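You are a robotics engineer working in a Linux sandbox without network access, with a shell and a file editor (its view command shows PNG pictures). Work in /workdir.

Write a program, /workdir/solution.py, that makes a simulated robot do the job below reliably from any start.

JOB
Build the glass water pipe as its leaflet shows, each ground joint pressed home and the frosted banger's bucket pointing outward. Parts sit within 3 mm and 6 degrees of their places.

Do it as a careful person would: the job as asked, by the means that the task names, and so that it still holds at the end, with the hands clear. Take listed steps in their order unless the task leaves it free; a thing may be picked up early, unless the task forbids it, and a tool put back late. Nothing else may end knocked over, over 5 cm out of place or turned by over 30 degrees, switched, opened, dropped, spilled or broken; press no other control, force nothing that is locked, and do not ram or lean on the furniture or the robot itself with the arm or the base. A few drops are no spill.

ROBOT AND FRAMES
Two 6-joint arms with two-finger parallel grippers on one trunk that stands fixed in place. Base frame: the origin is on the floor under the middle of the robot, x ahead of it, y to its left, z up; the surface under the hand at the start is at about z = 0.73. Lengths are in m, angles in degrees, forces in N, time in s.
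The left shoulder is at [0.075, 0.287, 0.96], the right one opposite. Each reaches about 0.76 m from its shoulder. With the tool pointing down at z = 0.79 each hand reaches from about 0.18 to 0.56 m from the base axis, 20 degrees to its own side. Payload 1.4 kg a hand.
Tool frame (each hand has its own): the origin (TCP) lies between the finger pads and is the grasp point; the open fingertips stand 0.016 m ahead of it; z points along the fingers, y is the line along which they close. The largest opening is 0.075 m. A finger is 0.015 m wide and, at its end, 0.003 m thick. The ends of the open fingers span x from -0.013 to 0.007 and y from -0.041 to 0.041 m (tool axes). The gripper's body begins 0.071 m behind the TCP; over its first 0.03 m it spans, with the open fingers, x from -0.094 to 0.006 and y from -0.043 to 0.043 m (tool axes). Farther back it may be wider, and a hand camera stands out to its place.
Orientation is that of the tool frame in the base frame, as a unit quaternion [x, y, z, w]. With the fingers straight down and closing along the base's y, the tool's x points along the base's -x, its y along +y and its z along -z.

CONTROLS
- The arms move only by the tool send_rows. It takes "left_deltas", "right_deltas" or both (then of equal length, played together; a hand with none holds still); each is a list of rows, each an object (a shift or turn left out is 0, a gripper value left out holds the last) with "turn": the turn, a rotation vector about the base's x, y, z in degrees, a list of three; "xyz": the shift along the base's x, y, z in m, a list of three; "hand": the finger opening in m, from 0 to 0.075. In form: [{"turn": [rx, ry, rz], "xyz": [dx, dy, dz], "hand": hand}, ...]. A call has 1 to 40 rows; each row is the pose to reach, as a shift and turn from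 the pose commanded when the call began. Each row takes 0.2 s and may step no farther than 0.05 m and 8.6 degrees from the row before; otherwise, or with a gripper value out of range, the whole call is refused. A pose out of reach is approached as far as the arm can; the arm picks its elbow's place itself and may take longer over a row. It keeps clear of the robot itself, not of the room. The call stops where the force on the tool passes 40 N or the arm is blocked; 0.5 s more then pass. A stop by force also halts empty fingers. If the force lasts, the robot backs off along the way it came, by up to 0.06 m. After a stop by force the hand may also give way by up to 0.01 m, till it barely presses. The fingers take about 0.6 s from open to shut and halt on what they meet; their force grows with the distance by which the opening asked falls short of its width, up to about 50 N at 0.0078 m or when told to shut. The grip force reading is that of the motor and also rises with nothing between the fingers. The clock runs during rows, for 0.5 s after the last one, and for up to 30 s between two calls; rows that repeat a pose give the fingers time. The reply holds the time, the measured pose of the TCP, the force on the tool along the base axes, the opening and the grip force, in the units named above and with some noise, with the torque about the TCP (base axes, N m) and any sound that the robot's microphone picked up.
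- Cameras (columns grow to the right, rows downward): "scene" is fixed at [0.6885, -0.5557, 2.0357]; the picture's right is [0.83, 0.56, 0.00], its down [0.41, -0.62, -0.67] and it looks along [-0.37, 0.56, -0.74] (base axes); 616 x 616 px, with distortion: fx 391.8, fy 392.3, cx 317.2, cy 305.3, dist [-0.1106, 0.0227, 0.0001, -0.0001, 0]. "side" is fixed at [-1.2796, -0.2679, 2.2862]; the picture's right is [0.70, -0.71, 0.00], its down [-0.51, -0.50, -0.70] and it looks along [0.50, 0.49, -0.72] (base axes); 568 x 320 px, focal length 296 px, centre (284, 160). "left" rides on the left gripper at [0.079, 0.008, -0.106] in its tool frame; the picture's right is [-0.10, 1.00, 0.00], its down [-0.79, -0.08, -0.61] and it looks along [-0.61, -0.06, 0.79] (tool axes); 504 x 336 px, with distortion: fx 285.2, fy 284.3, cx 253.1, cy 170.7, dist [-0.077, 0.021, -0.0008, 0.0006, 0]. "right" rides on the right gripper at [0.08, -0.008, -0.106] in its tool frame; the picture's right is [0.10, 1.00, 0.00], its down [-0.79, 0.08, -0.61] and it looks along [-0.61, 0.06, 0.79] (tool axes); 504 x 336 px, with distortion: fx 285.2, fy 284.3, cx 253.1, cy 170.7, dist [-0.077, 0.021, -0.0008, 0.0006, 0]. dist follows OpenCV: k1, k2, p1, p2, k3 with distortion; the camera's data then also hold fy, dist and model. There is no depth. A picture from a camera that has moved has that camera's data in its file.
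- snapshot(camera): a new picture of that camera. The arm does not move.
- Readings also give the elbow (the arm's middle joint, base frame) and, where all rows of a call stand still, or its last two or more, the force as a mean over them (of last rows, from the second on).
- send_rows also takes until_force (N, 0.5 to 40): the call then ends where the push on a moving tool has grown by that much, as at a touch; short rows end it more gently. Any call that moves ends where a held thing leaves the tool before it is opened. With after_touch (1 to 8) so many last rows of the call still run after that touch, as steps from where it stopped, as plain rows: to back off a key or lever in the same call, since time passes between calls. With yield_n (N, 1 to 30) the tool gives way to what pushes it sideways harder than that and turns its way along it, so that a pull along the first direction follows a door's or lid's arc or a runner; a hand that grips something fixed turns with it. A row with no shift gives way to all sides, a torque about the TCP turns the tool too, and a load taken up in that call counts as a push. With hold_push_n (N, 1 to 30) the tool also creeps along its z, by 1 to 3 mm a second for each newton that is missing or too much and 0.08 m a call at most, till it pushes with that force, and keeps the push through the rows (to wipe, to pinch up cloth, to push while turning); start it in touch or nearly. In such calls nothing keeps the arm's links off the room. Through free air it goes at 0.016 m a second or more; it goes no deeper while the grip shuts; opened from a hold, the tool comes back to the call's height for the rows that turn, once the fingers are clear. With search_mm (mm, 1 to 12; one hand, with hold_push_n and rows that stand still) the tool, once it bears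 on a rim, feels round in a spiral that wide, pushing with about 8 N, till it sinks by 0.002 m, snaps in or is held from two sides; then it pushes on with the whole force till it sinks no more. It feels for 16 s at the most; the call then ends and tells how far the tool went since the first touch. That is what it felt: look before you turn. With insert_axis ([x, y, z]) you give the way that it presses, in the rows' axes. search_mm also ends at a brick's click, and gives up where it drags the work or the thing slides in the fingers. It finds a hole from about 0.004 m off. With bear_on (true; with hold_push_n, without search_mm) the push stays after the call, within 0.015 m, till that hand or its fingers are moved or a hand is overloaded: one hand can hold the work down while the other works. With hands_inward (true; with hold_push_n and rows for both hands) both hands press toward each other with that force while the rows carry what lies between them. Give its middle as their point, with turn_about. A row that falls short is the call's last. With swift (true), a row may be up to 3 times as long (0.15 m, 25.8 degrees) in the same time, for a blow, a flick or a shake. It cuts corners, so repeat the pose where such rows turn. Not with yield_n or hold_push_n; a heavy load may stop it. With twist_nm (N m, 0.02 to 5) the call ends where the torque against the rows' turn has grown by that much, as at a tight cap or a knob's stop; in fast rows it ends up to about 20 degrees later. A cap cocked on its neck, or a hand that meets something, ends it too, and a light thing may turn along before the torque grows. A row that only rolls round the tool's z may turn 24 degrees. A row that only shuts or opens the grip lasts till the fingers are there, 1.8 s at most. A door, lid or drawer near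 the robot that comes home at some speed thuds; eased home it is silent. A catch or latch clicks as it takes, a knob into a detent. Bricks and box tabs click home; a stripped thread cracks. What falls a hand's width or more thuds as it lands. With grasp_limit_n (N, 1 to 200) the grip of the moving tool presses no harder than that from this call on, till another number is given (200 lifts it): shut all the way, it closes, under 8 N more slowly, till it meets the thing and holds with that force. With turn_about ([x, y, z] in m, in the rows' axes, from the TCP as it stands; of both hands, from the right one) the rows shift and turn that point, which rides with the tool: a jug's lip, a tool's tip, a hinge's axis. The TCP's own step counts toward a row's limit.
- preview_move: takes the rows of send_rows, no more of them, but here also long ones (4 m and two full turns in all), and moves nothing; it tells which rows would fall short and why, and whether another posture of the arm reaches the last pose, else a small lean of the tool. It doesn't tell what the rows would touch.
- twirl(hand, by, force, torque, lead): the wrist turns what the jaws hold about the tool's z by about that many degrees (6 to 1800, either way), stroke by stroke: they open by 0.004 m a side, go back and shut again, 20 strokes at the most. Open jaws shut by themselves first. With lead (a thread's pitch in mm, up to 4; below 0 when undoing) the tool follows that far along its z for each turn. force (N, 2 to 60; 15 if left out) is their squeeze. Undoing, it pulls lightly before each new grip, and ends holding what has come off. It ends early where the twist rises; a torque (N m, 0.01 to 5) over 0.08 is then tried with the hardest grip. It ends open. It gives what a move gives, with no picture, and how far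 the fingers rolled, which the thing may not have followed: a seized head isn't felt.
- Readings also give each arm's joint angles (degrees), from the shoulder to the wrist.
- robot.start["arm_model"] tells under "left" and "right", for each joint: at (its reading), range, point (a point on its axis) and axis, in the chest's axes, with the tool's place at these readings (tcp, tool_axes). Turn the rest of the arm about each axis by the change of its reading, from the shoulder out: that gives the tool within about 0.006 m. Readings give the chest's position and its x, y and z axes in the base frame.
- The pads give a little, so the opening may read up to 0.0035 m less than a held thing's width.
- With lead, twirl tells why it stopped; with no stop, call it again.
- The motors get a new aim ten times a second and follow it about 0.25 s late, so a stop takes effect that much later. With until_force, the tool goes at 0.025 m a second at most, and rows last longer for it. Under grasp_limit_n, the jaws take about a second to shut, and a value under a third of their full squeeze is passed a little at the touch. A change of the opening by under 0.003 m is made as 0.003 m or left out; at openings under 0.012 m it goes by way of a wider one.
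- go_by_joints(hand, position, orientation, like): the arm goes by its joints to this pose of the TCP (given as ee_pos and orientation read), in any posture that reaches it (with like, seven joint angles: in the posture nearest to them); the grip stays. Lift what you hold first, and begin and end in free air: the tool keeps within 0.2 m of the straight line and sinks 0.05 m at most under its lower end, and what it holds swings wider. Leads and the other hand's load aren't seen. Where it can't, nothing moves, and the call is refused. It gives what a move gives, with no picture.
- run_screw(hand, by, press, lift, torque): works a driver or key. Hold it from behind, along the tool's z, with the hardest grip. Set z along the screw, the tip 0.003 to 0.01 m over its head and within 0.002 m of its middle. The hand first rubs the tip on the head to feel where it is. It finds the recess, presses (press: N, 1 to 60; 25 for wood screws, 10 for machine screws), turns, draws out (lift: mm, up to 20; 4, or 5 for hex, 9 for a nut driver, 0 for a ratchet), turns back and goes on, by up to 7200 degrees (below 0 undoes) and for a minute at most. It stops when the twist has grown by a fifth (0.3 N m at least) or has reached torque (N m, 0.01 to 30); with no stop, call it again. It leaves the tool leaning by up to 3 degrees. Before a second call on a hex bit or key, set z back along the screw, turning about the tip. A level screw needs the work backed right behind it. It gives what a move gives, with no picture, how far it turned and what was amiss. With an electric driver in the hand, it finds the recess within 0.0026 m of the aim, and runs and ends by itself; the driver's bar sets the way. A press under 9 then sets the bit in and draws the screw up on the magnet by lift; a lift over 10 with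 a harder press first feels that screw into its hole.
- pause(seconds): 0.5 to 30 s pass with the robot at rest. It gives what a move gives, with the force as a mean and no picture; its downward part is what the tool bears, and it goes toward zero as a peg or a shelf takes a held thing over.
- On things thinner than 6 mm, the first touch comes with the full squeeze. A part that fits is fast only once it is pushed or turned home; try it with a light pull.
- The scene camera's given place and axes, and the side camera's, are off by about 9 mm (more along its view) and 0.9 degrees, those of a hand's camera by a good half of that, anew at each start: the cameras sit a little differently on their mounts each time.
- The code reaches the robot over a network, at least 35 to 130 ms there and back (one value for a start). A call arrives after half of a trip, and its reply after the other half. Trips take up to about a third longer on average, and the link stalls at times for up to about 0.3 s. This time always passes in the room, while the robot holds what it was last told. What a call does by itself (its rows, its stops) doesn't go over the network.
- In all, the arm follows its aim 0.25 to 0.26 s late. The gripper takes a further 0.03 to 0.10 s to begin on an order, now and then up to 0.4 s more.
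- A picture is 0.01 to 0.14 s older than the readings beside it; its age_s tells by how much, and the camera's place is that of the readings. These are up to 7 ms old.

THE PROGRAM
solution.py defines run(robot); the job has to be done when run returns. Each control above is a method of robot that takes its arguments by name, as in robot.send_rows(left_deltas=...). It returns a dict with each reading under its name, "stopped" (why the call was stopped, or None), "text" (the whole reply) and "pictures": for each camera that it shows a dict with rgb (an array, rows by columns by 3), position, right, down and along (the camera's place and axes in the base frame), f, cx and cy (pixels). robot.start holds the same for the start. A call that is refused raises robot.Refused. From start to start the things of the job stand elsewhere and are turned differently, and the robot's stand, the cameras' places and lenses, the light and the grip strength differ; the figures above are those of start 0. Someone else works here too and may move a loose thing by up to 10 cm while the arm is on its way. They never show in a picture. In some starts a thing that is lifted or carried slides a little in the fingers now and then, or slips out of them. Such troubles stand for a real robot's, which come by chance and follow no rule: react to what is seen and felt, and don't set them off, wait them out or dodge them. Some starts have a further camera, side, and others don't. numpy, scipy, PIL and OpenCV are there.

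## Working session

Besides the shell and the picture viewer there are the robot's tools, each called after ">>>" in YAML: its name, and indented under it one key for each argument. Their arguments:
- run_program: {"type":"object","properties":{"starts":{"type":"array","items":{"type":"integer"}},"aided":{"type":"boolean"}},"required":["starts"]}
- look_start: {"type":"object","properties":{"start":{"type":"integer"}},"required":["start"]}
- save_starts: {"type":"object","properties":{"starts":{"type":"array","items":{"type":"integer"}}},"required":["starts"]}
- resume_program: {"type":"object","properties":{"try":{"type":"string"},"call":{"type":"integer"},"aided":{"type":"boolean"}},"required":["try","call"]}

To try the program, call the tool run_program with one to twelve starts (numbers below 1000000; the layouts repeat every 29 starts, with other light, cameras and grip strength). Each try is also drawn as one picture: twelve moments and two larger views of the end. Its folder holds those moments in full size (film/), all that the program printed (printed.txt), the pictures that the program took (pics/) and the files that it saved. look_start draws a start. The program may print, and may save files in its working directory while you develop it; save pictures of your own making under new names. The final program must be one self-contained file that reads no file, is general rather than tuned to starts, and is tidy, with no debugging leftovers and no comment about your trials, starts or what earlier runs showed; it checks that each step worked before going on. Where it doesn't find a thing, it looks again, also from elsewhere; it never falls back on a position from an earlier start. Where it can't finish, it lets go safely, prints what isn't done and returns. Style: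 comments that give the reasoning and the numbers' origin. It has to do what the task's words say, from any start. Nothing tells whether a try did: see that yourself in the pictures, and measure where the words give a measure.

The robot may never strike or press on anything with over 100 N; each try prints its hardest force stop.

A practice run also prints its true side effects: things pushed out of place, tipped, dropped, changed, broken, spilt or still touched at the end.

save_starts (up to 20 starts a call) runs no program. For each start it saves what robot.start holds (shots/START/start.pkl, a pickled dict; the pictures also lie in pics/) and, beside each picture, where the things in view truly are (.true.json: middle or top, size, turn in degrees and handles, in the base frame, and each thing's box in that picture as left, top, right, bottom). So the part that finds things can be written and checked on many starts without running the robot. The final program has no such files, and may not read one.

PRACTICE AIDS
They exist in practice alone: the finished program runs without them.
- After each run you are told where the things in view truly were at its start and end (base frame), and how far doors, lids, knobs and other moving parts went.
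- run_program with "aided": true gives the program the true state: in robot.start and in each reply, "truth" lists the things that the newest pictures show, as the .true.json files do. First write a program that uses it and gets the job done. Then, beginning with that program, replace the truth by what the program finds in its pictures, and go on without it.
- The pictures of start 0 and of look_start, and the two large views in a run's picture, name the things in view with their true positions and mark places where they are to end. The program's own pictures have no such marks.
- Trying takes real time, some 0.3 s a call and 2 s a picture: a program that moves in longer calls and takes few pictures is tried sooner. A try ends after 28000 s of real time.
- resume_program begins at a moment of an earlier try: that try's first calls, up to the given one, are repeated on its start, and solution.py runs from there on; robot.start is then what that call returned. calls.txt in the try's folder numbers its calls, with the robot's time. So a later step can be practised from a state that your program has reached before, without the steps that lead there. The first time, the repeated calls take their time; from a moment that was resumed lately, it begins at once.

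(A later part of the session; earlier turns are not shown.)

```bash
cd /workdir && export OMP_NUM_THREADS=1 OPENBLAS_NUM_THREADS=1 && python3 - <<'E'
from devload import *
R=load('019_start1111')
for e in R['rec']:
    if 'grasp_limit_n' in e['args']:
        s='left' if 'left_deltas' in e['args'] else 'right';r=e['r'];p=R['rec'][e['n']-2]['r'];nx=R['rec'][e['n']]['r']
        print(e['n'],e['tag'],s,'from %.1f to %.1f next %.1f'%(p.get(s+'_opening',0)*1e3,r[s+'_opening']*1e3,nx[s+'_opening']*1e3),'ff',r[s+'_finger_force'],nx[s+'_finger_force'],'dt %.2f'%(r['clock']-p.get('clock',0)))
print(R['rec'][56]['r']['text'])
E
awk '$1>=400 && $1<=425' runs/019_start1111/log.txt | cut -c1-250; cat /tmp/train4.log
```

```text
20 first diffuser left from 30.1 to 11.5 next 11.5 ff 45.9 44.8 dt 1.40
57 reclaim catcher right from 40.0 to 26.9 next 45.1 ff 40.6 0.1 dt 1.40
67 long downstem left from 41.6 to 22.8 next 22.8 ff 44.0 44.2 dt 1.60
106 reclaim catcher right from 40.0 to 20.0 next 20.0 ff 42.7 42.4 dt 1.40
140 blue chamber right from 0.0 to 46.9 next 46.9 ff 44.0 43.8 dt 195.90
184 frosted banger right from 28.1 to 13.8 next 31.7 ff 44.9 0.1 dt 1.40
194 small ash catcher left from 42.6 to 25.5 next 25.5 ff 43.5 43.3 dt 1.40
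236 frosted banger right from 48.3 to 28.5 next 28.5 ff 43.3 43.1 dt 1.40
310 second diffuser right from 29.4 to 11.7 next 11.7 ff 44.2 44.0 dt 1.40
348 banger liner right from 47.6 to 28.1 next 28.1 ff 42.1 43.5 dt 1.60
382 short downstem left from 0.0 to 22.5 next 22.5 ff 43.2 43.5 dt 505.10
418 green chamber left from 65.5 to 46.7 next 35.7 ff 43.9 44.3 dt 1.40
431 bubble cap right from 29.9 to 10.8 next 10.8 ff 40.3 40.2 dt 1.60
473 round bowl left from 51.3 to 30.8 next 30.8 ff 43.1 43.0 dt 1.60
527 green chamber left from 66.9 to 48.3 next 48.3 ff 43.9 44.2 dt 1.60
567 green chamber left from 0.0 to 48.1 next 48.1 ff 43.1 43.4 dt 760.40
583 bowl lid left from 31.3 to 12.2 next 12.2 ff 11.8 11.5 dt 2.30
622 straight mouthpiece right from 58.9 to 39.3 next 39.3 ff 43.6 43.6 dt 1.50
clock: 75.6
left_ee_pos: [0.3041, 0.3278, 1.0236]
left_orientation: [0.001, 0.974, -0.002, 0.227]
left_contact_force: [1.4, -1.3, 0.4]
left_mean force: [0.93, -0.17, 0.63]
left_torque: [0.01, -0.02, 0.03]
left_opening: 0.0315
left_finger_force: 0.1
left_joint angles: [-7.8, -19.5, 0.0, 111.8, 61.6, 86.3, -6.9]
left_elbow: [-0.0069, 0.291, 1.209]
right_ee_pos: [0.499, -0.157, 0.8015]
right_orientation: [-0.037, 0.985, -0.012, 0.171]
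right_contact_force: [-0.2, 0.1, 0.5]
right_mean force: [-0.91, -0.37, 0.06]
right_torque: [-0.02, 0.01, -0.01]
right_opening: 0.0269
right_finger_force: 40.6
right_joint angles: [19.3, 42.8, 0.0, 87.0, 31.8, 96.9, 13.8]
right_elbow: [0.2481, -0.2341, 1.1539]
right joints allow a turn about the tool's z of: [100.0, -130.0]
chest position: [-0.0, 0.0, 0.9599]
chest axes: [[1.0, 0.0, 0.0], [0.0, 1.0, 0.0], [0.0, 0.0, 1.0]]
 400  524.5     look l+r 0.3s ag 0.83 err/small ash catcher[0.4 0.3 -0.5] tilt true 1 est 0.5 left [0.4 -0.1 30.8] pag 0.83 inhand [8.3 -0.2 29.0]
 400  524.5   press_home short downstem
 402  528.9       play l 5 F [ 3.6 -1.7  4.6] op 22.5 
 403  531.1       play l 8 F [-1.4  0.1  5. ] op 22.5 
 404  533.2       play l 8 F [-2.2  1.2  7.7] op 22.5 
 405  535.4       play l 8 F [-0.9  1.  11.8] op 22.5 heard: snap
 406  537.5   pressed short downstem 17 6
 410  540.3     look l+r 0.3s ag 0.93 err/small ash catcher[0.0 -0.1 0.1] tilt true 0 est 0.2 left [-0.1 -0.0 -0.5] pag 0.89
 411  544.5 ===== green chamber on left rack
 411  544.5   plan 2.0s left seat merit 4.81 grip [0.0 -0.0 50.0] w 48 pick yaw 10 pitch 24 put yaw -33 pitch 25
 411  544.5   take green chamber
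 413  550.3     look l 0.1s ag 0.95 err/left rack[-0.5 0.1 0.3] tilt true 0 est 0.1
 416  552.8     look l 0.1s ag 0.96 err/left rack[-0.5 0.0 0.3] tilt true 0 est 0.1
 418  555.1       play l 2 F [-0.7 -0.3  0.7] op 46.7 
 419  557.1       play l 5 F [-1.1 -0.6 -0.8] op 35.7 stopped in row 5 (left hand): the held thing left the tool; the commanded pose is now the measured one
 419  557.1 PRINT green chamber: the arm was stopped
 419  557.1   recover green chamber
 420  558.3   set_down green chamber
 420  558.3       route left None
 421  562.2       play l 3 F [ 1.1 -0.3  2.3] op 0.0 stopped in row 3 (left hand): the held thing left the tool; the commanded pose is now the measured one
 421  562.2   set_down green chamber
 421  562.2       route left None
 424  569.3 ===== bubble cap on right rack
 424  569.3   plan 1.3s right seat merit 4.52 grip [-1.5 -0.4 43.8] w 12 pick yaw 13 pitch 15 put yaw 26 pitch 15
 424  569.3   take bubble cap
```

```bash
cd /workdir && export OMP_NUM_THREADS=1 OPENBLAS_NUM_THREADS=1 && python3 - <<'E'
from devload import *
w=World();P=Planner(w)
for run,n,name in(('019_start1111',421,'green chamber'),('019_start1112',444,'bubble cap')):
    R=load(run);restore(w,R['rec'][n-1]['before']);p=w.bodies[name];arm=p.parent
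    print(name,arm.name,arm.opening,np.round(p.local,3))
    for pl in P.resting_places(p):
        m,g=P.rate(arm,p,pl,inverse(p.local)[None],np.array([arm.opening]),LIFT);print(' rest',np.round(pl[0,2,2],2),len(pl),(m>-np.inf).sum(),m.max())
    g=P.put_down(p);T=shifted(g@inverse(p.local),.03*UP);print(np.round(g,3),P.room(arm,np.array([arm.pose,T]),arm.opening),joint_margin(arm.reading_at(T))/DEG,P.route(arm,T,arm.opening,-.002) is not None)
E
```

```text
green chamber left 0.0357 [[-0.885 -0.188 -0.426  0.022]
 [-0.208  0.978  0.     0.   ]
 [ 0.416  0.089 -0.905  0.044]
 [ 0.     0.     0.     1.   ]]
 rest 0.0 133 0 -inf
[[ 0.    -0.933  0.359  0.274]
 [ 0.     0.359  0.933  0.354]
 [-1.     0.     0.     0.754]
 [ 0.     0.     0.     1.   ]] [ 0.035      -0.02851254] -6.45058163653979 False
bubble cap right 0.0104 [[-0.946 -0.235 -0.224  0.009]
 [-0.241  0.971 -0.001  0.   ]
 [ 0.218  0.053 -0.975  0.043]
 [ 0.     0.     0.     1.   ]]
 rest -0.31 200 0 -inf
[[ 0.23  -0.67  -0.706  0.342]
 [-0.208 -0.742  0.637  0.137]
 [-0.951  0.    -0.31   0.748]
 [ 0.     0.     0.     1.   ]] [ 0.02817813 -0.07635379] -108.3853966520164 False
```

```bash
cd /workdir && python3 - <<'E'
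p='src/55_plan.py';s=open(p).read()
a=s.index("    def resting_places(self, part):");b=s.index("    @staticmethod\n    def steadiness")
s=s[:a]+'''    def rests(self, part):
        """How the part can be left on the table: in each steady rest and, on a wide foot, so nearly upright
        that it will right itself. The banger is also stood up, to be caught by its bucket."""
        rests, lean = rest_poses(part), self.steadiness(part, frame()) - 12 * DEG
        rests = [rest[:3, :3] for k, rest in enumerate(rests) if abs(rest[2, 2]) < 0.9
                 and (k == 0 or (self.steadiness(part, rest) > 15 * DEG if part.round else k == 1))]
        return rests + [np.eye(3), turn((0, lean, 0))] * bool(lean > 8 * DEG or not part.round)

    def places(self, part, axes):
        """Poses on the table, which begins 0.26 m before the kit's middle, for a part that is tilted
        like these axes, with 25 mm to spare for rolling."""
        count = 30 if axes[2, 2] > 0.9 else 200
        spots = self.world.bench[:3, 3] + self.random.uniform((-0.18, -0.42, 0), (0.06, 0.42, 0), (4 * count, 3))
        poses = upright(spots, self.random.uniform(-np.pi, np.pi, len(spots))) @ resting(part, axes)
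        points = carry(poses, part.skin)
        room = np.min([clearance_from(body.solids, body.pose, points.reshape(-1, 3)).reshape(points.shape[:2]).min(1)
                       for body in self.world.known_bodies() if body is not part], 0)
        return poses[room > 0.025][:count]

'''+s[b:]
s=s.replace('''        for places in self.resting_places(part):
            gain =''','''        for places in (self.places(part, axes) for axes in self.rests(part)):
            gain =''')
s=s.replace('''        """The best pose on the table for the part as it sits in the hand now."""''','''        """The best pose on the table for the part as it sits in the hand now: at worst, tilted as it is."""''')
s=s.replace("places = np.concatenate([places, *self.resting_places(part)])","places = np.concatenate([places] + [self.places(part, axes) for axes in self.rests(part) + [part.pose[:3, :3]]])")
s=s.replace('''    axes = np.array([swing(normal, UP) for normal in kept])
    return frame(np.c_[-(axes @ part.middle)[:, :2], -(part.skin @ axes[:, 2].T).min(0)], axes)
''','''    return np.array([resting(part, swing(normal, UP)) for normal in kept])
''')
s=s.replace('''def rest_poses(part):
    """How a part can rest on a level top: its poses with the middle over the origin, the steadiest first."""
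''','''def resting(part, axes):
    """The part's pose with these axes in which it touches a level top and has its middle over the origin."""
    return frame(np.r_[-(axes @ part.middle)[:2], -(part.skin @ axes[2]).min()], axes)


def rest_poses(part):
    """How a part can rest on a level top, the steadiest way first."""
''')
s=s.replace("heights = ((part.skin.mean(0) - part.skin) @ normals.T).max(0)","heights = (((part.skin.mean(0) if part.round else part.middle) - part.skin) @ normals.T).max(0)")
open(p,'w').write(s)

p='src/60_motion.py';s=open(p).read()
s=s.replace('''            if self.reply["stopped"] or "out of reach" in self.reply["text"]:
                self.aim.update({each: each.q for each in (self.aim if self.reply["stopped"] else [arm])})
                return False
''','''            if self.reply["stopped"] or "out of reach" in self.reply["text"]:
                self.aim.update({each: each.q for each in (self.aim if self.reply["stopped"] else [arm])})
                self.note(self.robot.pause(seconds=1.5))  # what has slipped out comes to rest, and the fingers shut
                return False
''')
s=s.replace('''        return self.play(arm, [self.aim[arm]] * 2, opening, **options)''','''        """Five rows also cover the half second by which the gripper may begin late."""
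        return self.play(arm, [self.aim[arm]] * 5, opening, **options)''')
open(p,'w').write(s)

p='src/70_task.py';s=open(p).read()
s=s.replace("max(depth - 0.01, 0))","max(depth - 0.012, 0))")
s=s.replace("if miss[2] < depth - 4 * MM and length(miss[:2]) < 6 * MM or self.hands.snaps > snaps:","if miss[2] < depth - min(6.5 * MM, depth / 2) and length(miss[:2]) < 6 * MM or self.hands.snaps > snaps:")
open(p,'w').write(s)
E
export OMP_NUM_THREADS=1 OPENBLAS_NUM_THREADS=1; python3 - <<'E'
from devload import *
w=World();P=Planner(w)
print([ (np.round(r[2,:3],2),round(r[2,3]*1e3)) for r in rest_poses(w.bodies['frosted banger'])][:6])
for run,n,name in(('019_start1111',421,'green chamber'),('019_start1112',444,'bubble cap')):
    R=load(run);restore(w,R['rec'][n-1]['before']);p=w.bodies[name];arm=p.parent
    g=P.put_down(p);T=shifted(g@inverse(p.local),.03*UP);print(np.round(g,3),P.room(arm,np.array([arm.pose,T]),arm.opening),joint_margin(arm.reading_at(T))/DEG,P.route(arm,T,arm.opening,-.002) is not None)
E
cat /tmp/train4.log; grep -h "out of reach" runs/019_*/log.txt | head -5 | cut -c1-300; grep -h "left the tool" runs/01[789]_*/log.txt | wc -l
```

```text
[(array([-0.99, -0.12, -0.  ]), 10), (array([ 0.99, -0.12, -0.  ]), 10), (array([-0.16,  0.38,  0.91]), 2), (array([0.16, 0.38, 0.91]), 2), (array([-0.61,  0.25,  0.75]), 4), (array([0.61, 0.25, 0.75]), 4)]
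[[ 0.402  0.915  0.009  0.347]
 [-0.915  0.402 -0.012 -0.077]
 [-0.014 -0.004  1.     0.73 ]
 [ 0.     0.     0.     1.   ]] [0.035      0.02377658] 33.64301266436726 True
[[ 0.999  0.005 -0.036  0.355]
 [-0.005  1.    -0.02  -0.247]
 [ 0.036  0.021  0.999  0.73 ]
 [ 0.     0.     0.     1.   ]] [0.02817813 0.02999944] 17.717643860435647 True
params 72615 pictures 5305 137
10
```

```bash
cd /workdir && python3 - <<'E'
p='src/55_plan.py';s=open(p).read()
s=s.replace('''    def viewpoint(self, arm''','''    def stroke(self, part):
        """For a loose part that no grip fits: a level stroke of the shut fingers through its middle that pushes it
        toward more room, and rather toward the robot. Gives the arm and the tool's first and last pose, or None."""
        world, points, strokes = self.world, carry(part.pose, part.skin), []
        low, high = points[:, 2].min(), points[:, 2].max()
        way, behind, share, yaw, pitch = combinations(np.arange(16) * np.pi / 8, (0.4, 0.7, 1), (0.3, 0.6, 0.85),
                                                      np.arange(-80, 81, 40) * DEG, (0, 25 * DEG))
        ways = np.c_[np.cos(way), np.sin(way), 0 * way]
        others = [body for body in world.known_bodies() if body is not part and carry(body.pose, body.skin)[:, 2].max() > low + 5 * MM]
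        ahead = points + np.multiply.outer((0.01, 0.025, 0.045), ways)[:, :, None]
        room = np.min([clearance_from(body.solids, body.pose, ahead.reshape(-1, 3), 0.04) for body in others], 0)
        room = room.reshape(ahead.shape[:3]).min(2)
        gain = np.where(room.min(0) > -2 * MM, room[2] / 0.02 - share, -np.inf) + np.sign(world.bench[0, 3] - 0.08 - part.centre[0]) * ways[:, 0]
        for arm in world.arms.values():
            tips = np.c_[np.tile(part.centre[:2], (len(way), 1)), low + share * (high - low)]
            middles = backed_off(frame(tips, tool_axes(heading(part.centre - SHOULDER[arm.side]) + yaw, pitch)), 0.015)
            first, last = shifted(middles, -ways * (behind * part.radius + 0.01)[:, None]), shifted(middles, 0.015 * ways)
            merit, supports = gain.copy(), [world.base, *world.racks.values()]
            for poses, ignore in ((first, ()), (backed_off(first), ()), (middles, [part]), (last, [part]), (backed_off(last), [part])):
                left = np.flatnonzero((merit > -np.inf) & (joint_margin(arm.reading_at(poses)) > 4 * DEG))
                clear = left[self.room(arm, poses[left], 0.0, ignore, supports) > 3 * MM]
                merit[np.setdiff1d(np.arange(len(merit)), clear)] = -np.inf
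            strokes.append((merit.max(), arm, first[merit.argmax()], last[merit.argmax()]))
        best = max(strokes, key=lambda stroke: stroke[0])
        return best[1:] if best[0] > -np.inf else None

    def viewpoint(self, arm''')
open(p,'w').write(s)
p='src/70_task.py';s=open(p).read()
s=s.replace('''    # ---- making a joint
''','''    def shove(self, part):
        """Push a loose part out of a corner in which the fingers cannot get round it."""
        stroke = None if part.parent else self.planner.stroke(part)
        if stroke is None:
            raise Setback("no grip on it is within reach")
        arm, first, last = stroke
        self.go(arm, backed_off(first), 0.0)
        self.glide(arm, first, stride=0.01)
        self.settle(arm, first, 2 * MM)
        part.missed = True
        self.hands.glide(arm, last, stride=0.004)
        self.glide(arm, backed_off(arm.pose))

    # ---- making a joint
''')
s=s.replace('''                raise Setback("no grip on it is within reach")
            self.take''','''                self.shove(part)
                continue
            self.take''')
open(p,'w').write(s)
p='t_plan.py';s=open(p).read()
s=s.replace("for k in range(4):","for k in range(5):")
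s=s.replace("                if m is None: out+=","""                t=time.process_time();st=m is None and P.stroke(p)
                if st:
                    d=(st[2]-st[1])[:3,3];d=unit(d);out+='>shove%d(%.0fs)'%(heading(d)/DEG,time.process_time()-t);pts=carry(p.pose,p.skin)
                    w.put(p,None,shifted(p.pose,d*(.018+min(.03,((p.centre-pts)@d).max()))),0*LYING);continue
                if m is None: out+=""")
open(p,'w').write(s)
E
export OMP_NUM_THREADS=1 OPENBLAS_NUM_THREADS=1; ROLL=1 timeout 575 python3 t_plan.py 3 7 "bowl lid" "bubble cap" "frosted banger"; cat /tmp/train4.log
```

```text
bowl lid rest 121:  T>121:-4>121:-4>121:-4>S2  T>S2  T>S2  T>shove112(0s)>121:-4>121:-4>121:-4>121:-4  T>S3  T>121:-4>121:-4>121:-4>121:-4>121:-4  T>shove180(0s)>121:-4>121:-4>121:-4>121:-4  (8s)
bowl lid rest 53:  T>tS3  T>S3  T>S3  T>tS3  T>S2  T>S3  T>shove-157(0s)>S3  (10s)
bubble cap rest 108:  T>t108:1>S3  T>t108:-4>S2  T>108:1>S3  T>S2  T NONE(gap 0, 0.51 -0.11)  T NONE(gap 1, 0.59 -0.18)  T>108:1>S3  (3s)
frosted banger rest 90:  T>spun-0>S5  T>90:-4>S1  T>90:1>S1  T>90:1>S1  T>90:-4>spun-1>S5  T>90:1>S2  T NONE(gap 0, 0.69 -0.12)  (11s)
frosted banger rest 90:  T>90:-4>90:-4>1:1>S4  T>shove67(0s) NONE(gap 0, 0.58 -0.02)  T>90:-4>90:-4>90:-4>0:-0>S3  T>1:1>S4  T>spun-1>S4  T>90:-4>0:1>S5  T>shove134(1s)>0:1>S3  (12s)
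params 72615 pictures 5305 137
0.02 326 loss 0.9718 954 932 851 633 738 550 821 852 735 713 384 656 406 475 518
0.12 1482 loss 0.9282 942 914 867 502 605 512 748 862 759 712 432 682 456 444 466
```

```bash
cd /workdir && ls /tmp/train*.log; tail -12 /tmp/train3.log; export OMP_NUM_THREADS=1; python3 showlab.py 018_start1046 0
```

```text
/tmp/train4.logtail: cannot open '/tmp/train3.log' for reading: No such file or directory
```

View /tmp/a.png

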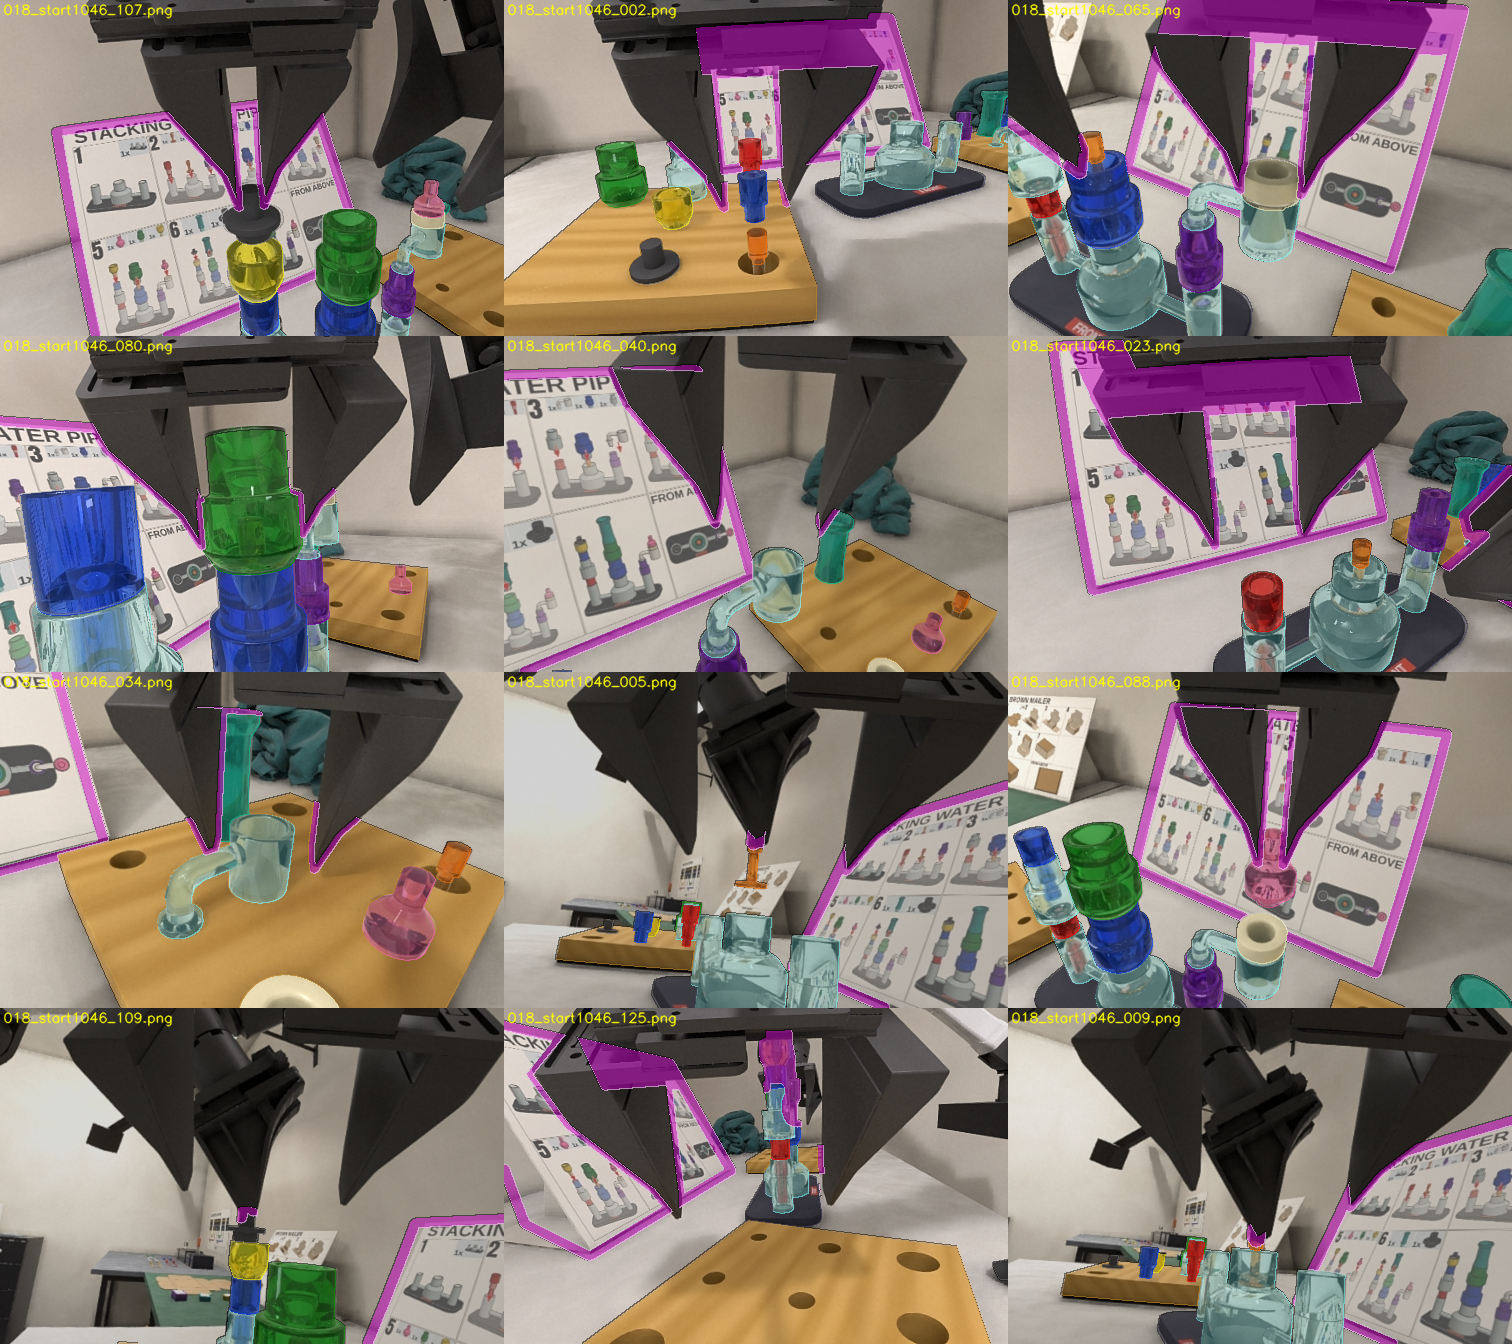

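```bash
cd /workdir && export OMP_NUM_THREADS=1; python3 - <<'E'
import glob,pickle,collections,numpy as np
from unet import *
P=pickle.load(open('net/v3.pkl','rb'));fs=collections.defaultdict(list)
for f in sorted(glob.glob('lab/*.png')): fs[f[4:-8]].append(f)
for r,l in fs.items():
    I=U=0
    for f in l[5::max(1,len(l)//3)][:3]:
        im=cv2.imread(f,-1);p=infer(P,im[...,:3]).argmax(2);t=im[::2,::2,3];m=(t!=255)&((t>=4)|(p>=4));I+=(p==t)[m].sum();U+=m.sum()
    print(r,'%.2f'%(I/U),end='; ')
E
```

```text
014_start1 0.66; 014_start5 0.49; 015_start29 0.74; 015_start33 0.48; 015_start35 0.76; 015_start36 0.63; 015_start40 0.46; 015_start41 0.49; 015_start42 0.58; 015_start43 0.51; 015_start44 0.57; 015_start48 0.36; 015_start50 0.25; 015_start51 0.44; 017_start1015 0.76; 017_start1016 0.52; 017_start1017 0.69; 017_start1020 0.64; 017_start1021 0.79; 017_start1023 0.48; 017_start1026 0.73; 017_start1029 0.56; 017_start1030 0.55; 017_start1031 0.67; 017_start1038 0.65; 017_start1043 0.73; 018_start1044 0.95; 018_start1045 0.93; 018_start1046 0.93; 018_start1049 0.93; 018_start1050 0.95; 018_start1051 0.94; 018_start1055 0.92; 018_start1058 0.94; 018_start1059 0.91; 018_start1067 0.94; 018_start1068 0.85; 018_start1072 0.86; 019_start1105 0.92; 019_start1106 0.90; 019_start1110 0.91; 019_start1111 0.88; 019_start1112 0.92; 019_start1114 0.93; 019_start1115 0.90; 019_start1121 0.92; 019_start1123 0.92; 019_start1124 0.93; 019_start1127 0.93; 019_start1128 0.93; 
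```

```bash
cd /workdir && pkill -f "train.py net/v4" ; ls old old/* | head -60; ls runs/017_start1015 runs/015_start29 runs/014_start1; ls runs | head -40 | tr '\n' ' '
```

```text
old/devlib.py
old/e1.py
old/e2.py
old/e3.py
old/e4.py
old/e5.py
old/e6.py
old/e7.py
old/e9.py
old/geo0.py
old/kin.py
old/kin0.py
old/t1.py
old/t2.py
old/t3.py
old/t4.py
old/t5.py
old/t6.py
old/t7.py

old:
devlib.py
e1.py
e2.py
e3.py
e4.py
e5.py
e6.py
e7.py
e9.py
geo0.py
kin.py
kin0.py
src17
src17b
src18
src19
src_v1
src_v2
t1.py
t2.py
t3.py
t4.py
t5.py
t6.py
t7.py

old/src17:
00_head.py
10_math.py
20_kin.py
30_solids.py
40_kit.py
50_world.py
52_view.py
55_plan.py
60_motion.py
65_eyes.py
70_task.py
90_network.py
runs/014_start1:
calls.txt
film
film.png
pics
printed.txt
rec.pkl
solution.py

runs/015_start29:
calls.txt
film
film.png
pics
printed.txt
rec.pkl
solution.py

runs/017_start1015:
calls.txt
film
film.png
log.txt
pics
printed.txt
rec.pkl
solution.py
002_start1 004_start0 005_start10 006_start10 007_start10 007_start2 007_start4 007_start5 007_start6 007_start9 008_start2 009_start10 010_start10 010_start17 010_start27 010_start3 011_start2 011_start31 012_start17 012_start3 013_start2 014_start1 014_start5 015_start29 015_start33 015_start35 015_start36 015_start40 015_start41 015_start42 015_start43 015_start44 015_start48 015_start50 015_start51 016_start10 016_start17 016_start2 016_start3 017_start1015 
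```

```bash
cd /workdir && export OMP_NUM_THREADS=1 OPENBLAS_NUM_THREADS=1; cat > convold.py <<'E'
"""old states -> explicit arm poses"""
import devload as N,glob,pickle,numpy as np,os
def lib(src):
    g={'__name__':'old'};exec(compile(src,'old','exec'),g);return g
libs={d:lib(''.join(open(f).read() for f in sorted(glob.glob('old/%s/[0-9]*.py'%d)))) for d in('src_v1','src_v2','src17','src17b')}
def convert(g,ow,st):
    for s,a in ow.arms.items():
        d=st['arms'][s];a.errors=d['errors']*('version' in st);a.opening=d['opening'];a.set_read(d['read']);d['pose'],d['mount']=a.pose.copy(),a.mount.copy()
w=N.World()
for f in sorted(glob.glob('data/01[457]_*.pkl')):
    D=N.load(f);run=os.path.basename(f)[:-4];cands=dict(libs,own=lib(open('runs/%s/solution.py'%run).read()));sc={}
    sub=[e for e in D if e['good']>40][3::max(1,len(D)//4)][:4];views=[N.view_of(w,e) for e in sub]
    for name,g in cands.items():
        try:
            ow=g['World']();a=[]
            for e,v in zip(sub,views):
                convert(g,ow,e['state']);N.restore(w,e['state']);_,u,n,l,o=w.outlines(v,[b for b in w.known_bodies() if b.name!='leaflet']);a.append((v.edges(u,n,l,1)[1]>0).mean())
            sc[name]=round(float(np.mean(a)),2)
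        except Exception as x: sc[name]=-1
    best=max(sc,key=sc.get);g=cands[best];ow=g['World']()
    for e in D: convert(g,ow,e['state'])
    pickle.dump(D,open(f,'wb'));print(run,sc,flush=True)
E
python3 - <<'E'
p='/workdir/devload.py';s=open(p).read()
s=s.replace("a.errors=d['errors']*('version' in st);a.opening=d['opening'];a.set_read(d['read'])\n","a.errors=d['errors']*('version' in st) if 'pose' not in d else np.zeros(24);a.opening=d['opening'];a.set_read(d['read'])\n        if 'pose' in d: a.pose,a.mount=d['pose'],d['mount']\n")
open(p,'w').write(s)
E
python3 convold.py
```

```text
014_start1 {'src_v1': 0.09, 'src_v2': 0.09, 'src17': 0.09, 'src17b': 0.08, 'own': 0.09}
014_start5 {'src_v1': 0.06, 'src_v2': 0.06, 'src17': 0.06, 'src17b': 0.07, 'own': 0.06}
015_start29 {'src_v1': 0.08, 'src_v2': 0.08, 'src17': 0.08, 'src17b': 0.08, 'own': 0.08}
015_start33 {'src_v1': 0.03, 'src_v2': 0.03, 'src17': 0.03, 'src17b': 0.04, 'own': 0.03}
015_start35 {'src_v1': 0.1, 'src_v2': 0.1, 'src17': 0.1, 'src17b': 0.13, 'own': 0.1}
015_start36 {'src_v1': 0.04, 'src_v2': 0.04, 'src17': 0.04, 'src17b': 0.04, 'own': 0.04}
015_start40 {'src_v1': 0.05, 'src_v2': 0.05, 'src17': 0.05, 'src17b': 0.04, 'own': 0.05}
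015_start41 {'src_v1': 0.05, 'src_v2': 0.05, 'src17': 0.05, 'src17b': 0.05, 'own': 0.05}
015_start42 {'src_v1': 0.09, 'src_v2': 0.09, 'src17': 0.09, 'src17b': 0.13, 'own': 0.09}
015_start43 {'src_v1': 0.06, 'src_v2': 0.06, 'src17': 0.06, 'src17b': 0.07, 'own': 0.06}
015_start44 {'src_v1': 0.09, 'src_v2': 0.09, 'src17': 0.09, 'src17b': 0.12, 'own': 0.09}
015_start48 {'src_v1': 0.1, 'src_v2': 0.1, 'src17': 0.1, 'src17b': 0.07, 'own': 0.1}
015_start50 {'src_v1': 0.02, 'src_v2': 0.02, 'src17': 0.02, 'src17b': 0.02, 'own': 0.02}
015_start51 {'src_v1': 0.06, 'src_v2': 0.06, 'src17': 0.06, 'src17b': 0.07, 'own': 0.06}
017_start1015 {'src_v1': 0.04, 'src_v2': 0.04, 'src17': 0.04, 'src17b': 0.03, 'own': 0.04}
017_start1016 {'src_v1': 0.08, 'src_v2': 0.08, 'src17': 0.08, 'src17b': 0.13, 'own': 0.08}
017_start1017 {'src_v1': 0.05, 'src_v2': 0.05, 'src17': 0.05, 'src17b': 0.08, 'own': 0.05}
017_start1020 {'src_v1': 0.11, 'src_v2': 0.11, 'src17': 0.11, 'src17b': 0.14, 'own': 0.11}
017_start1021 {'src_v1': 0.21, 'src_v2': 0.21, 'src17': 0.21, 'src17b': 0.17, 'own': 0.21}
017_start1023 {'src_v1': 0.03, 'src_v2': 0.03, 'src17': 0.03, 'src17b': 0.03, 'own': 0.03}
017_start1026 {'src_v1': 0.1, 'src_v2': 0.1, 'src17': 0.1, 'src17b': 0.15, 'own': 0.1}
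017_start1029 {'src_v1': 0.03, 'src_v2': 0.03, 'src17': 0.03, 'src17b': 0.04, 'own': 0.03}
017_start1030 {'src_v1': 0.14, 'src_v2': 0.14, 'src17': 0.14, 'src17b': 0.09, 'own': 0.14}
017_start1031 {'src_v1': 0.06, 'src_v2': 0.06, 'src17': 0.06, 'src17b': 0.07, 'own': 0.06}
017_start1038 {'src_v1': 0.07, 'src_v2': 0.07, 'src17': 0.07, 'src17b': 0.06, 'own': 0.07}
017_start1043 {'src_v1': 0.13, 'src_v2': 0.13, 'src17': 0.13, 'src17b': 0.12, 'own': 0.13}
```

```bash
cd /workdir && export OMP_NUM_THREADS=1 OPENBLAS_NUM_THREADS=1; sed -i "s/a.errors=d\['errors'\]\*('version' in st);/a.errors=d['errors'];/" convold.py && python3 convold.py
```

```text
014_start1 {'src_v1': 0.86, 'src_v2': 0.86, 'src17': 0.86, 'src17b': 0.08, 'own': 0.86}
014_start5 {'src_v1': 0.79, 'src_v2': 0.79, 'src17': 0.79, 'src17b': 0.12, 'own': 0.79}
015_start29 {'src_v1': 0.86, 'src_v2': 0.86, 'src17': 0.86, 'src17b': 0.25, 'own': 0.86}
015_start33 {'src_v1': 0.78, 'src_v2': 0.78, 'src17': 0.78, 'src17b': 0.13, 'own': 0.78}
015_start35 {'src_v1': 0.93, 'src_v2': 0.93, 'src17': 0.93, 'src17b': 0.18, 'own': 0.93}
015_start36 {'src_v1': 0.88, 'src_v2': 0.88, 'src17': 0.88, 'src17b': 0.12, 'own': 0.88}
015_start40 {'src_v1': 0.84, 'src_v2': 0.84, 'src17': 0.84, 'src17b': 0.18, 'own': 0.84}
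015_start41 {'src_v1': 0.83, 'src_v2': 0.83, 'src17': 0.83, 'src17b': 0.19, 'own': 0.83}
015_start42 {'src_v1': 0.83, 'src_v2': 0.83, 'src17': 0.83, 'src17b': 0.23, 'own': 0.83}
015_start43 {'src_v1': 0.79, 'src_v2': 0.79, 'src17': 0.79, 'src17b': 0.07, 'own': 0.79}
015_start44 {'src_v1': 0.81, 'src_v2': 0.81, 'src17': 0.81, 'src17b': 0.23, 'own': 0.81}
015_start48 {'src_v1': 0.8, 'src_v2': 0.8, 'src17': 0.8, 'src17b': 0.06, 'own': 0.8}
015_start50 {'src_v1': 0.83, 'src_v2': 0.83, 'src17': 0.83, 'src17b': 0.08, 'own': 0.83}
015_start51 {'src_v1': 0.79, 'src_v2': 0.79, 'src17': 0.79, 'src17b': 0.13, 'own': 0.79}
017_start1015 {'src_v1': 0.86, 'src_v2': 0.86, 'src17': 0.86, 'src17b': 0.07, 'own': 0.86}
017_start1016 {'src_v1': 0.73, 'src_v2': 0.73, 'src17': 0.73, 'src17b': 0.17, 'own': 0.73}
017_start1017 {'src_v1': 0.81, 'src_v2': 0.81, 'src17': 0.81, 'src17b': 0.19, 'own': 0.81}
017_start1020 {'src_v1': 0.66, 'src_v2': 0.66, 'src17': 0.66, 'src17b': 0.17, 'own': 0.66}
017_start1021 {'src_v1': 0.83, 'src_v2': 0.83, 'src17': 0.83, 'src17b': 0.32, 'own': 0.83}
017_start1023 {'src_v1': 0.66, 'src_v2': 0.66, 'src17': 0.66, 'src17b': 0.11, 'own': 0.66}
017_start1026 {'src_v1': 0.79, 'src_v2': 0.79, 'src17': 0.79, 'src17b': 0.21, 'own': 0.79}
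017_start1029 {'src_v1': 0.63, 'src_v2': 0.63, 'src17': 0.63, 'src17b': 0.06, 'own': 0.63}
017_start1030 {'src_v1': 0.7, 'src_v2': 0.7, 'src17': 0.7, 'src17b': 0.21, 'own': 0.7}
017_start1031 {'src_v1': 0.79, 'src_v2': 0.79, 'src17': 0.79, 'src17b': 0.14, 'own': 0.79}
017_start1038 {'src_v1': 0.65, 'src_v2': 0.65, 'src17': 0.65, 'src17b': 0.14, 'own': 0.65}
017_start1043 {'src_v1': 0.73, 'src_v2': 0.73, 'src17': 0.73, 'src17b': 0.15, 'own': 0.73}
```

```bash
cd /workdir && export OMP_NUM_THREADS=1 OPENBLAS_NUM_THREADS=1; (python3 labels.py data/014_* data/015_* $(ls data/017_* | head -3) > /tmp/l1.log 2>&1 & python3 labels.py $(ls data/017_* | tail -9) > /tmp/l2.log 2>&1; wait); cat > labcheck.py <<'E'
import glob,pickle,collections,numpy as np,sys
from unet import *
P=pickle.load(open(sys.argv[1],'rb'));fs=collections.defaultdict(list)
for f in sorted(glob.glob('lab/%s*.png'%sys.argv[2])): fs[f[4:-8]].append(f)
for r,l in fs.items():
    I=U=0
    for f in l[5::max(1,len(l)//4)][:4]:
        im=cv2.imread(f,-1);p=infer(P,im[...,:3]).argmax(2);t=im[::2,::2,3];m=(t!=255)&((t>=4)|(p>=4));I+=(p==t)[m].sum();U+=m.sum()
    print(r,'%.2f'%(I/U),end='; ')
E
python3 labcheck.py net/v3.pkl '01[457]'
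```

```text
014_start1 0.95; 014_start5 0.92; 015_start29 0.90; 015_start33 0.93; 015_start35 0.88; 015_start36 0.91; 015_start40 0.94; 015_start41 0.93; 015_start42 0.92; 015_start43 0.93; 015_start44 0.91; 015_start48 0.92; 015_start50 0.91; 015_start51 0.92; 017_start1015 0.92; 017_start1016 0.91; 017_start1017 0.90; 017_start1020 0.87; 017_start1021 0.86; 017_start1023 0.91; 017_start1026 0.94; 017_start1029 0.87; 017_start1030 0.91; 017_start1031 0.95; 017_start1038 0.92; 017_start1043 0.91; 
```

```bash
cd /workdir && (nohup python3 train.py net/v4.pkl --init net/v3.pkl --minutes 50 --procs 2 --lr 0.006 --val 018_start1046 > /tmp/train4.log 2>&1 &); cat > devdrop.py <<'E'
# ---- stress test (development only): let parts fall on purpose, and take extra pictures of the hard ones
LIMIT.update(pics=460,setbacks=16)
HARD=('frosted banger','small ash catcher','banger liner','bowl lid')
def dev_setup(b,robot):
    rng=np.random.default_rng(int(abs(robot.start['left_ee_pos'][1]*7+robot.start['right_ee_pos'][0])*1e5))
    todo={n:rng.random()<.35 for n in SEATS if rng.random()<(.6 if n in HARD[:2] else .25)};log('DROPS',todo);H=b.hands;extra=set()
    def fall(arm,p):
        log('  DROP',p.name,mm(p.centre));todo.pop(p.name);H.play(arm,[H.aim[arm]]*2,arm.opening+.012);H.play(arm,[H.aim[arm]]*4,0);raise Setback('dropped on purpose')
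    follow=H.follow
    def follow2(arm,legs,opening=None):
        p=b.load(arm)
        if p is not None and p.name in todo:
            if not todo[p.name]:
                al=np.concatenate([a for a,_ in legs]);ro=np.concatenate([r for _,r in legs]);k=max(2,int(len(al)*rng.uniform(.1,.6)));follow(arm,[(al[:k],ro[:k])])
            fall(arm,p)
        return follow(arm,legs,opening)
    H.follow=follow2
    def around(p,arms,n,spot,both=False,**k):
        for _ in range(n):
            arm=arms[rng.integers(len(arms))]
            if b.aim_at(arm,spot+rng.normal(size=3)*.015*(1,1,0),rng.uniform(.13,.26),unlike=list(rng.normal(size=(2,3))),**k): v=b.eyes.look(arm);b.eyes.confirm(p,v)
    locate=b.locate
    def locate2(p):
        locate(p)
        if p.name in HARD and p.parent is None and (p.name,0) not in extra:
            extra.add((p.name,0));log('  extra');around(p,[a for a in b.arms if length(p.centre-SHOULDER[a.side])<.62] or b.arms,7 if p.name in HARD[:2] else 3,p.centre,ignore=[p]);log('  extra done')
    b.locate=locate2
    present=b.present
    def present2(p,goal):
        if p.name in HARD[:2] and (p.name,1) not in extra:
            present(p,goal);extra.add((p.name,1));log('  extra');around(p,[b.other(p.parent)],5,p.centre,ignore=[p]);log('  extra done')
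        return present(p,goal)
    b.present=present2
E
python3 - <<'E'
p='/workdir/devtask.py';s=open(p).read()
s=s.replace("def t_move(s,m,dt,p):","def t_move(s,m,dt,p,spare):").replace("'w %.0f'%(m.width*1e3)","'w %.0f+%.0f'%(m.width*1e3,spare*1e3),'tilt %d->%d'%(angle_between(p.pose[:3,2],UP)/DEG,angle_between(m.goal[:3,2],UP)/DEG)")
s=s.replace("'take','set_down',","'take','shove','set_down',")
s=s.replace("_print('%d'%CUR['robot'].n,*a)","'on purpose' in str(a) or _print('%d'%CUR['robot'].n,*a)")
open(p,'w').write(s)
E
sleep 240; cat /tmp/train4.log
```

```text
params 72615 pictures 5305 137
0.02 617 loss 0.4591 970 962 973 533 822 868 905 937 853 876 702 896 791 531 671
```

```bash
cd /workdir && python3 - <<'E'
p='src/55_plan.py';s=open(p).read()
s=s.replace("onward = np.where(gain > 0.3, gain - 3, -4.0)","onward = np.where(gain > 0.3, gain - 3, -4.3 - 0.5 * places[:, 0, 2])")
s=s.replace('''        Where there is no such move, it is still some gain if the part gets nearer to upright, or just into the open."""''','''        Where there is no such move, it is still some gain if the part gets nearer to upright, or else
        just into the open with its top toward the robot, from where the wrist can raise it."""''')
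open(p,'w').write(s)
E
export OMP_NUM_THREADS=1 OPENBLAS_NUM_THREADS=1; ROLL=1 timeout 575 python3 t_plan.py 3 7 "bowl lid"  "frosted banger"; cat /tmp/train4.log
```

```text
bowl lid rest 121:  T>121:-4>121:-4>121:-4>121:-4>121:-4  T>S2  T>S2  T>shove112(0s)>121:-4>121:-4>121:-4>121:-4  T>S3  T>121:-4>121:-4>121:-4>121:-4>121:-4  T>shove180(0s)>121:-4>121:-4>121:-4>121:-4  (6s)
bowl lid rest 53:  T>tS3  T>S3  T>S3  T>tS3  T>S2  T>S3  T>shove-157(0s)>S3  (8s)
frosted banger rest 90:  T>shove157(1s)>90:1>S1  T>90:1>S1  T>shove112(0s)>90:-4>spun-0>S5  T>shove112(0s)>90:1>S1  T>spun-0>S5  T>90:-4>90:-4>90:-4>89:-4>89:-4  T>90:1>1:2>S4  (13s)
frosted banger rest 90:  T>shove22(0s) NONE(gap 0, 0.65 -0.16)  T>90:-4>90:-4>90:-4>89:-4>89:-4  T>spun-1>S4  T>spun-1>S5  T>shove-135(0s)>spun-1>S5  T>90:-4>spun-0>S4  T>spun-1>S5  (13s)
params 72615 pictures 5305 137
0.02 617 loss 0.4591 970 962 973 533 822 868 905 937 853 876 702 896 791 531 671
0.12 3037 loss 0.4687 982 959 972 808 825 858 933 957 899 908 706 878 861 608 676
0.22 4416 loss 0.4661 978 966 967 826 814 878 917 947 882 884 764 916 865 582 435
```

```bash
cd /workdir && export OMP_NUM_THREADS=1 OPENBLAS_NUM_THREADS=1 && cat > t_tmp2.py <<'E'
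import sys;names=sys.argv[1:];sys.argv=['x','2']
from t_plan import *
for n in names:
  p=w.bodies[n];g=P.grips[n];print(n,len(g.poses),[np.round(a[2],2) for a in P.rests(p)])
  for ri in (0,1):
    rest=P.rests(p)[ri]
    for x,y,yaw in((.33,-.1,180),(.33,-.1,0),(.33,-.1,90),(.40,-.05,180),(.33,-.25,150)):
        scene(n,resting(p,rest));T=resting(p,rest);T=upright(np.array([x,y*SLOTS[n][0]*-1,TABLE_Z]),yaw*DEG-heading(T[:3,2]))@T;w.put(p,None,T,0*LYING);out=[]
        arm=w.arms[SLOTS[n][0]];picks,starts=P.rate_pick(arm,p,g.poses,g.widths,SPARE);ok=np.flatnonzero(picks>-np.inf)
        few=P.spread_out(g.poses,picks+g.worths,10 if p.round else 60)
        for axes in P.rests(p):
            pl=P.places(p,axes)[:40];out.append([int((P.rate(arm,p,pl,g.poses[k],g.widths[k],LIFT)[0]>-np.inf).sum()) if len(k) else 0 for k in(few,ok)])
        ws=P.seat_worths(p)[arm][0]
        print(' rest',ri,x,y,yaw,'picks',len(ok),'few',len(few),out,'seat',int((ws[ok]>-np.inf).sum()),'pitches',np.round(np.percentile(angle_between((starts[ok]@g.poses[ok])[:,:3,2],-UP)/DEG,[50,100])) if len(ok) else '',flush=True)
E
timeout 570 python3 t_tmp2.py "bowl lid" "frosted banger" 2>&1 | sed 's/np.float64//g'
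```

```text
bowl lid 137 [array([ 0.85,  0.  , -0.53]), array([0., 0., 1.]), array([-0.45,  0.  ,  0.89])]
 rest 0 0.33 -0.1 180 picks 0 few 0 [[0, 0], [0, 0], [0, 0]] seat 0 pitches 
 rest 0 0.33 -0.1 0 picks 8 few 3 [[69, 164], [0, 0], [0, 0]] seat 0 pitches [13. 15.]
 rest 0 0.33 -0.1 90 picks 39 few 10 [[204, 664], [0, 0], [0, 20]] seat 1 pitches [27. 47.]
 rest 0 0.4 -0.05 180 picks 2 few 1 [[4, 8], [0, 0], [0, 0]] seat 0 pitches [47. 47.]
 rest 0 0.33 -0.25 150 picks 18 few 7 [[117, 285], [0, 0], [0, 0]] seat 0 pitches [15. 33.]
 rest 1 0.33 -0.1 180 picks 37 few 10 [[0, 0], [237, 876], [240, 863]] seat 6 pitches [25. 55.]
 rest 1 0.33 -0.1 0 picks 37 few 10 [[0, 0], [149, 540], [152, 559]] seat 5 pitches [25. 55.]
 rest 1 0.33 -0.1 90 picks 37 few 10 [[0, 0], [162, 595], [177, 649]] seat 5 pitches [25. 55.]
 rest 1 0.4 -0.05 180 picks 37 few 10 [[0, 0], [200, 734], [182, 674]] seat 5 pitches [25. 55.]
 rest 1 0.33 -0.25 150 picks 37 few 10 [[0, 0], [263, 979], [182, 655]] seat 8 pitches [25. 55.]
frosted banger 4442 [array([-0.99, -0.12, -0.  ]), array([ 0.99, -0.12, -0.  ]), array([0., 0., 1.]), array([0.02, 0.  , 1.  ])]
 rest 0 0.33 -0.1 180 picks 14 few 7 [[115, 229], [0, 0], [0, 0], [0, 0]] seat 0 pitches [ 9. 17.]
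 rest 0 0.33 -0.1 0 picks 10 few 7 [[131, 183], [0, 0], [0, 0], [0, 0]] seat 1 pitches [13. 17.]
 rest 0 0.33 -0.1 90 picks 37 few 21 [[318, 534], [0, 0], [0, 0], [0, 0]] seat 2 pitches [26. 46.]
 rest 0 0.4 -0.05 180 picks 16 few 8 [[123, 250], [0, 0], [4, 8], [1, 2]] seat 12 pitches [31. 46.]
 rest 0 0.33 -0.25 150 picks 0 few 0 [[0, 0], [0, 0], [0, 0], [0, 0]] seat 0 pitches 
 rest 1 0.33 -0.1 180 picks 11 few 6 [[0, 0], [106, 197], [0, 0], [0, 0]] seat 0 pitches [ 9. 17.]
 rest 1 0.33 -0.1 0 picks 10 few 7 [[0, 0], [93, 136], [0, 0], [0, 0]] seat 3 pitches [13. 17.]
 rest 1 0.33 -0.1 90 picks 23 few 14 [[0, 0], [216, 363], [0, 0], [0, 0]] seat 3 pitches [26. 45.]
 rest 1 0.4 -0.05 180 picks 0 few 0 [[0, 0], [0, 0], [0, 0], [0, 0]] seat 0 pitches 
 rest 1 0.33 -0.25 150 picks 2 few 1 [[0, 0], [12, 25], [0, 0], [0, 0]] seat 2 pitches [26. 26.]
```

```bash
cd /workdir && python3 - <<'E'
p='src/55_plan.py';s=open(p).read()
s=s.replace("-4.3 - 0.5 * places[:, 0, 2])","0.5 * abs(places[:, 1, 2]) - 4.4)")
s=s.replace("just into the open with its top toward the robot, from where the wrist can raise it.","just into the open and crosswise to the arm, where the wrist can pitch farthest to raise it.")
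open(p,'w').write(s)
E
export OMP_NUM_THREADS=1 OPENBLAS_NUM_THREADS=1; ROLL=1 timeout 575 python3 t_plan.py 3 7 "bowl lid"  "frosted banger"; cat /tmp/train4.log
```

```text
bowl lid rest 121:  T>121:-4>121:-4>121:-4>121:-4>121:-4  T>S2  T>S2  T>shove112(0s)>121:-4>121:-4>121:-4>121:-4  T>S3  T>121:-4>121:-4>121:-4>121:-4>121:-4  T>shove180(0s)>121:-4>S3  (6s)
bowl lid rest 53:  T>tS3  T>S3  T>S3  T>tS3  T>S2  T>S3  T>shove-157(0s)>S3  (8s)
frosted banger rest 90:  T>shove157(1s)>90:1>S1  T>90:1>S1  T>shove112(0s)>90:-4>spun0>S5  T>shove112(0s)>90:1>0:2>S4  T>spun-0>S5  T>90:-4>90:-4>90:-4>89:-4>89:-4  T>90:1>0:2>S4  (13s)
frosted banger rest 90:  T>shove22(0s) NONE(gap 0, 0.65 -0.16)  T>90:-4>90:-4>90:-4>spun-1>S5  T>spun-1>S4  T>spun-1>S5  T>shove-135(0s)>spun-1>S5  T>90:-4>1:1>S4  T>spun-1>S5  (13s)
params 72615 pictures 5305 137
0.02 617 loss 0.4591 970 962 973 533 822 868 905 937 853 876 702 896 791 531 671
0.12 3037 loss 0.4687 982 959 972 808 825 858 933 957 899 908 706 878 861 608 676
0.22 4416 loss 0.4661 978 966 967 826 814 878 917 947 882 884 764 916 865 582 435
0.32 5925 loss 0.4620 971 959 970 675 777 871 922 947 845 900 758 879 895 631 789
0.42 7302 loss 0.4488 981 963 973 821 833 892 927 954 876 904 809 920 902 709 629
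```

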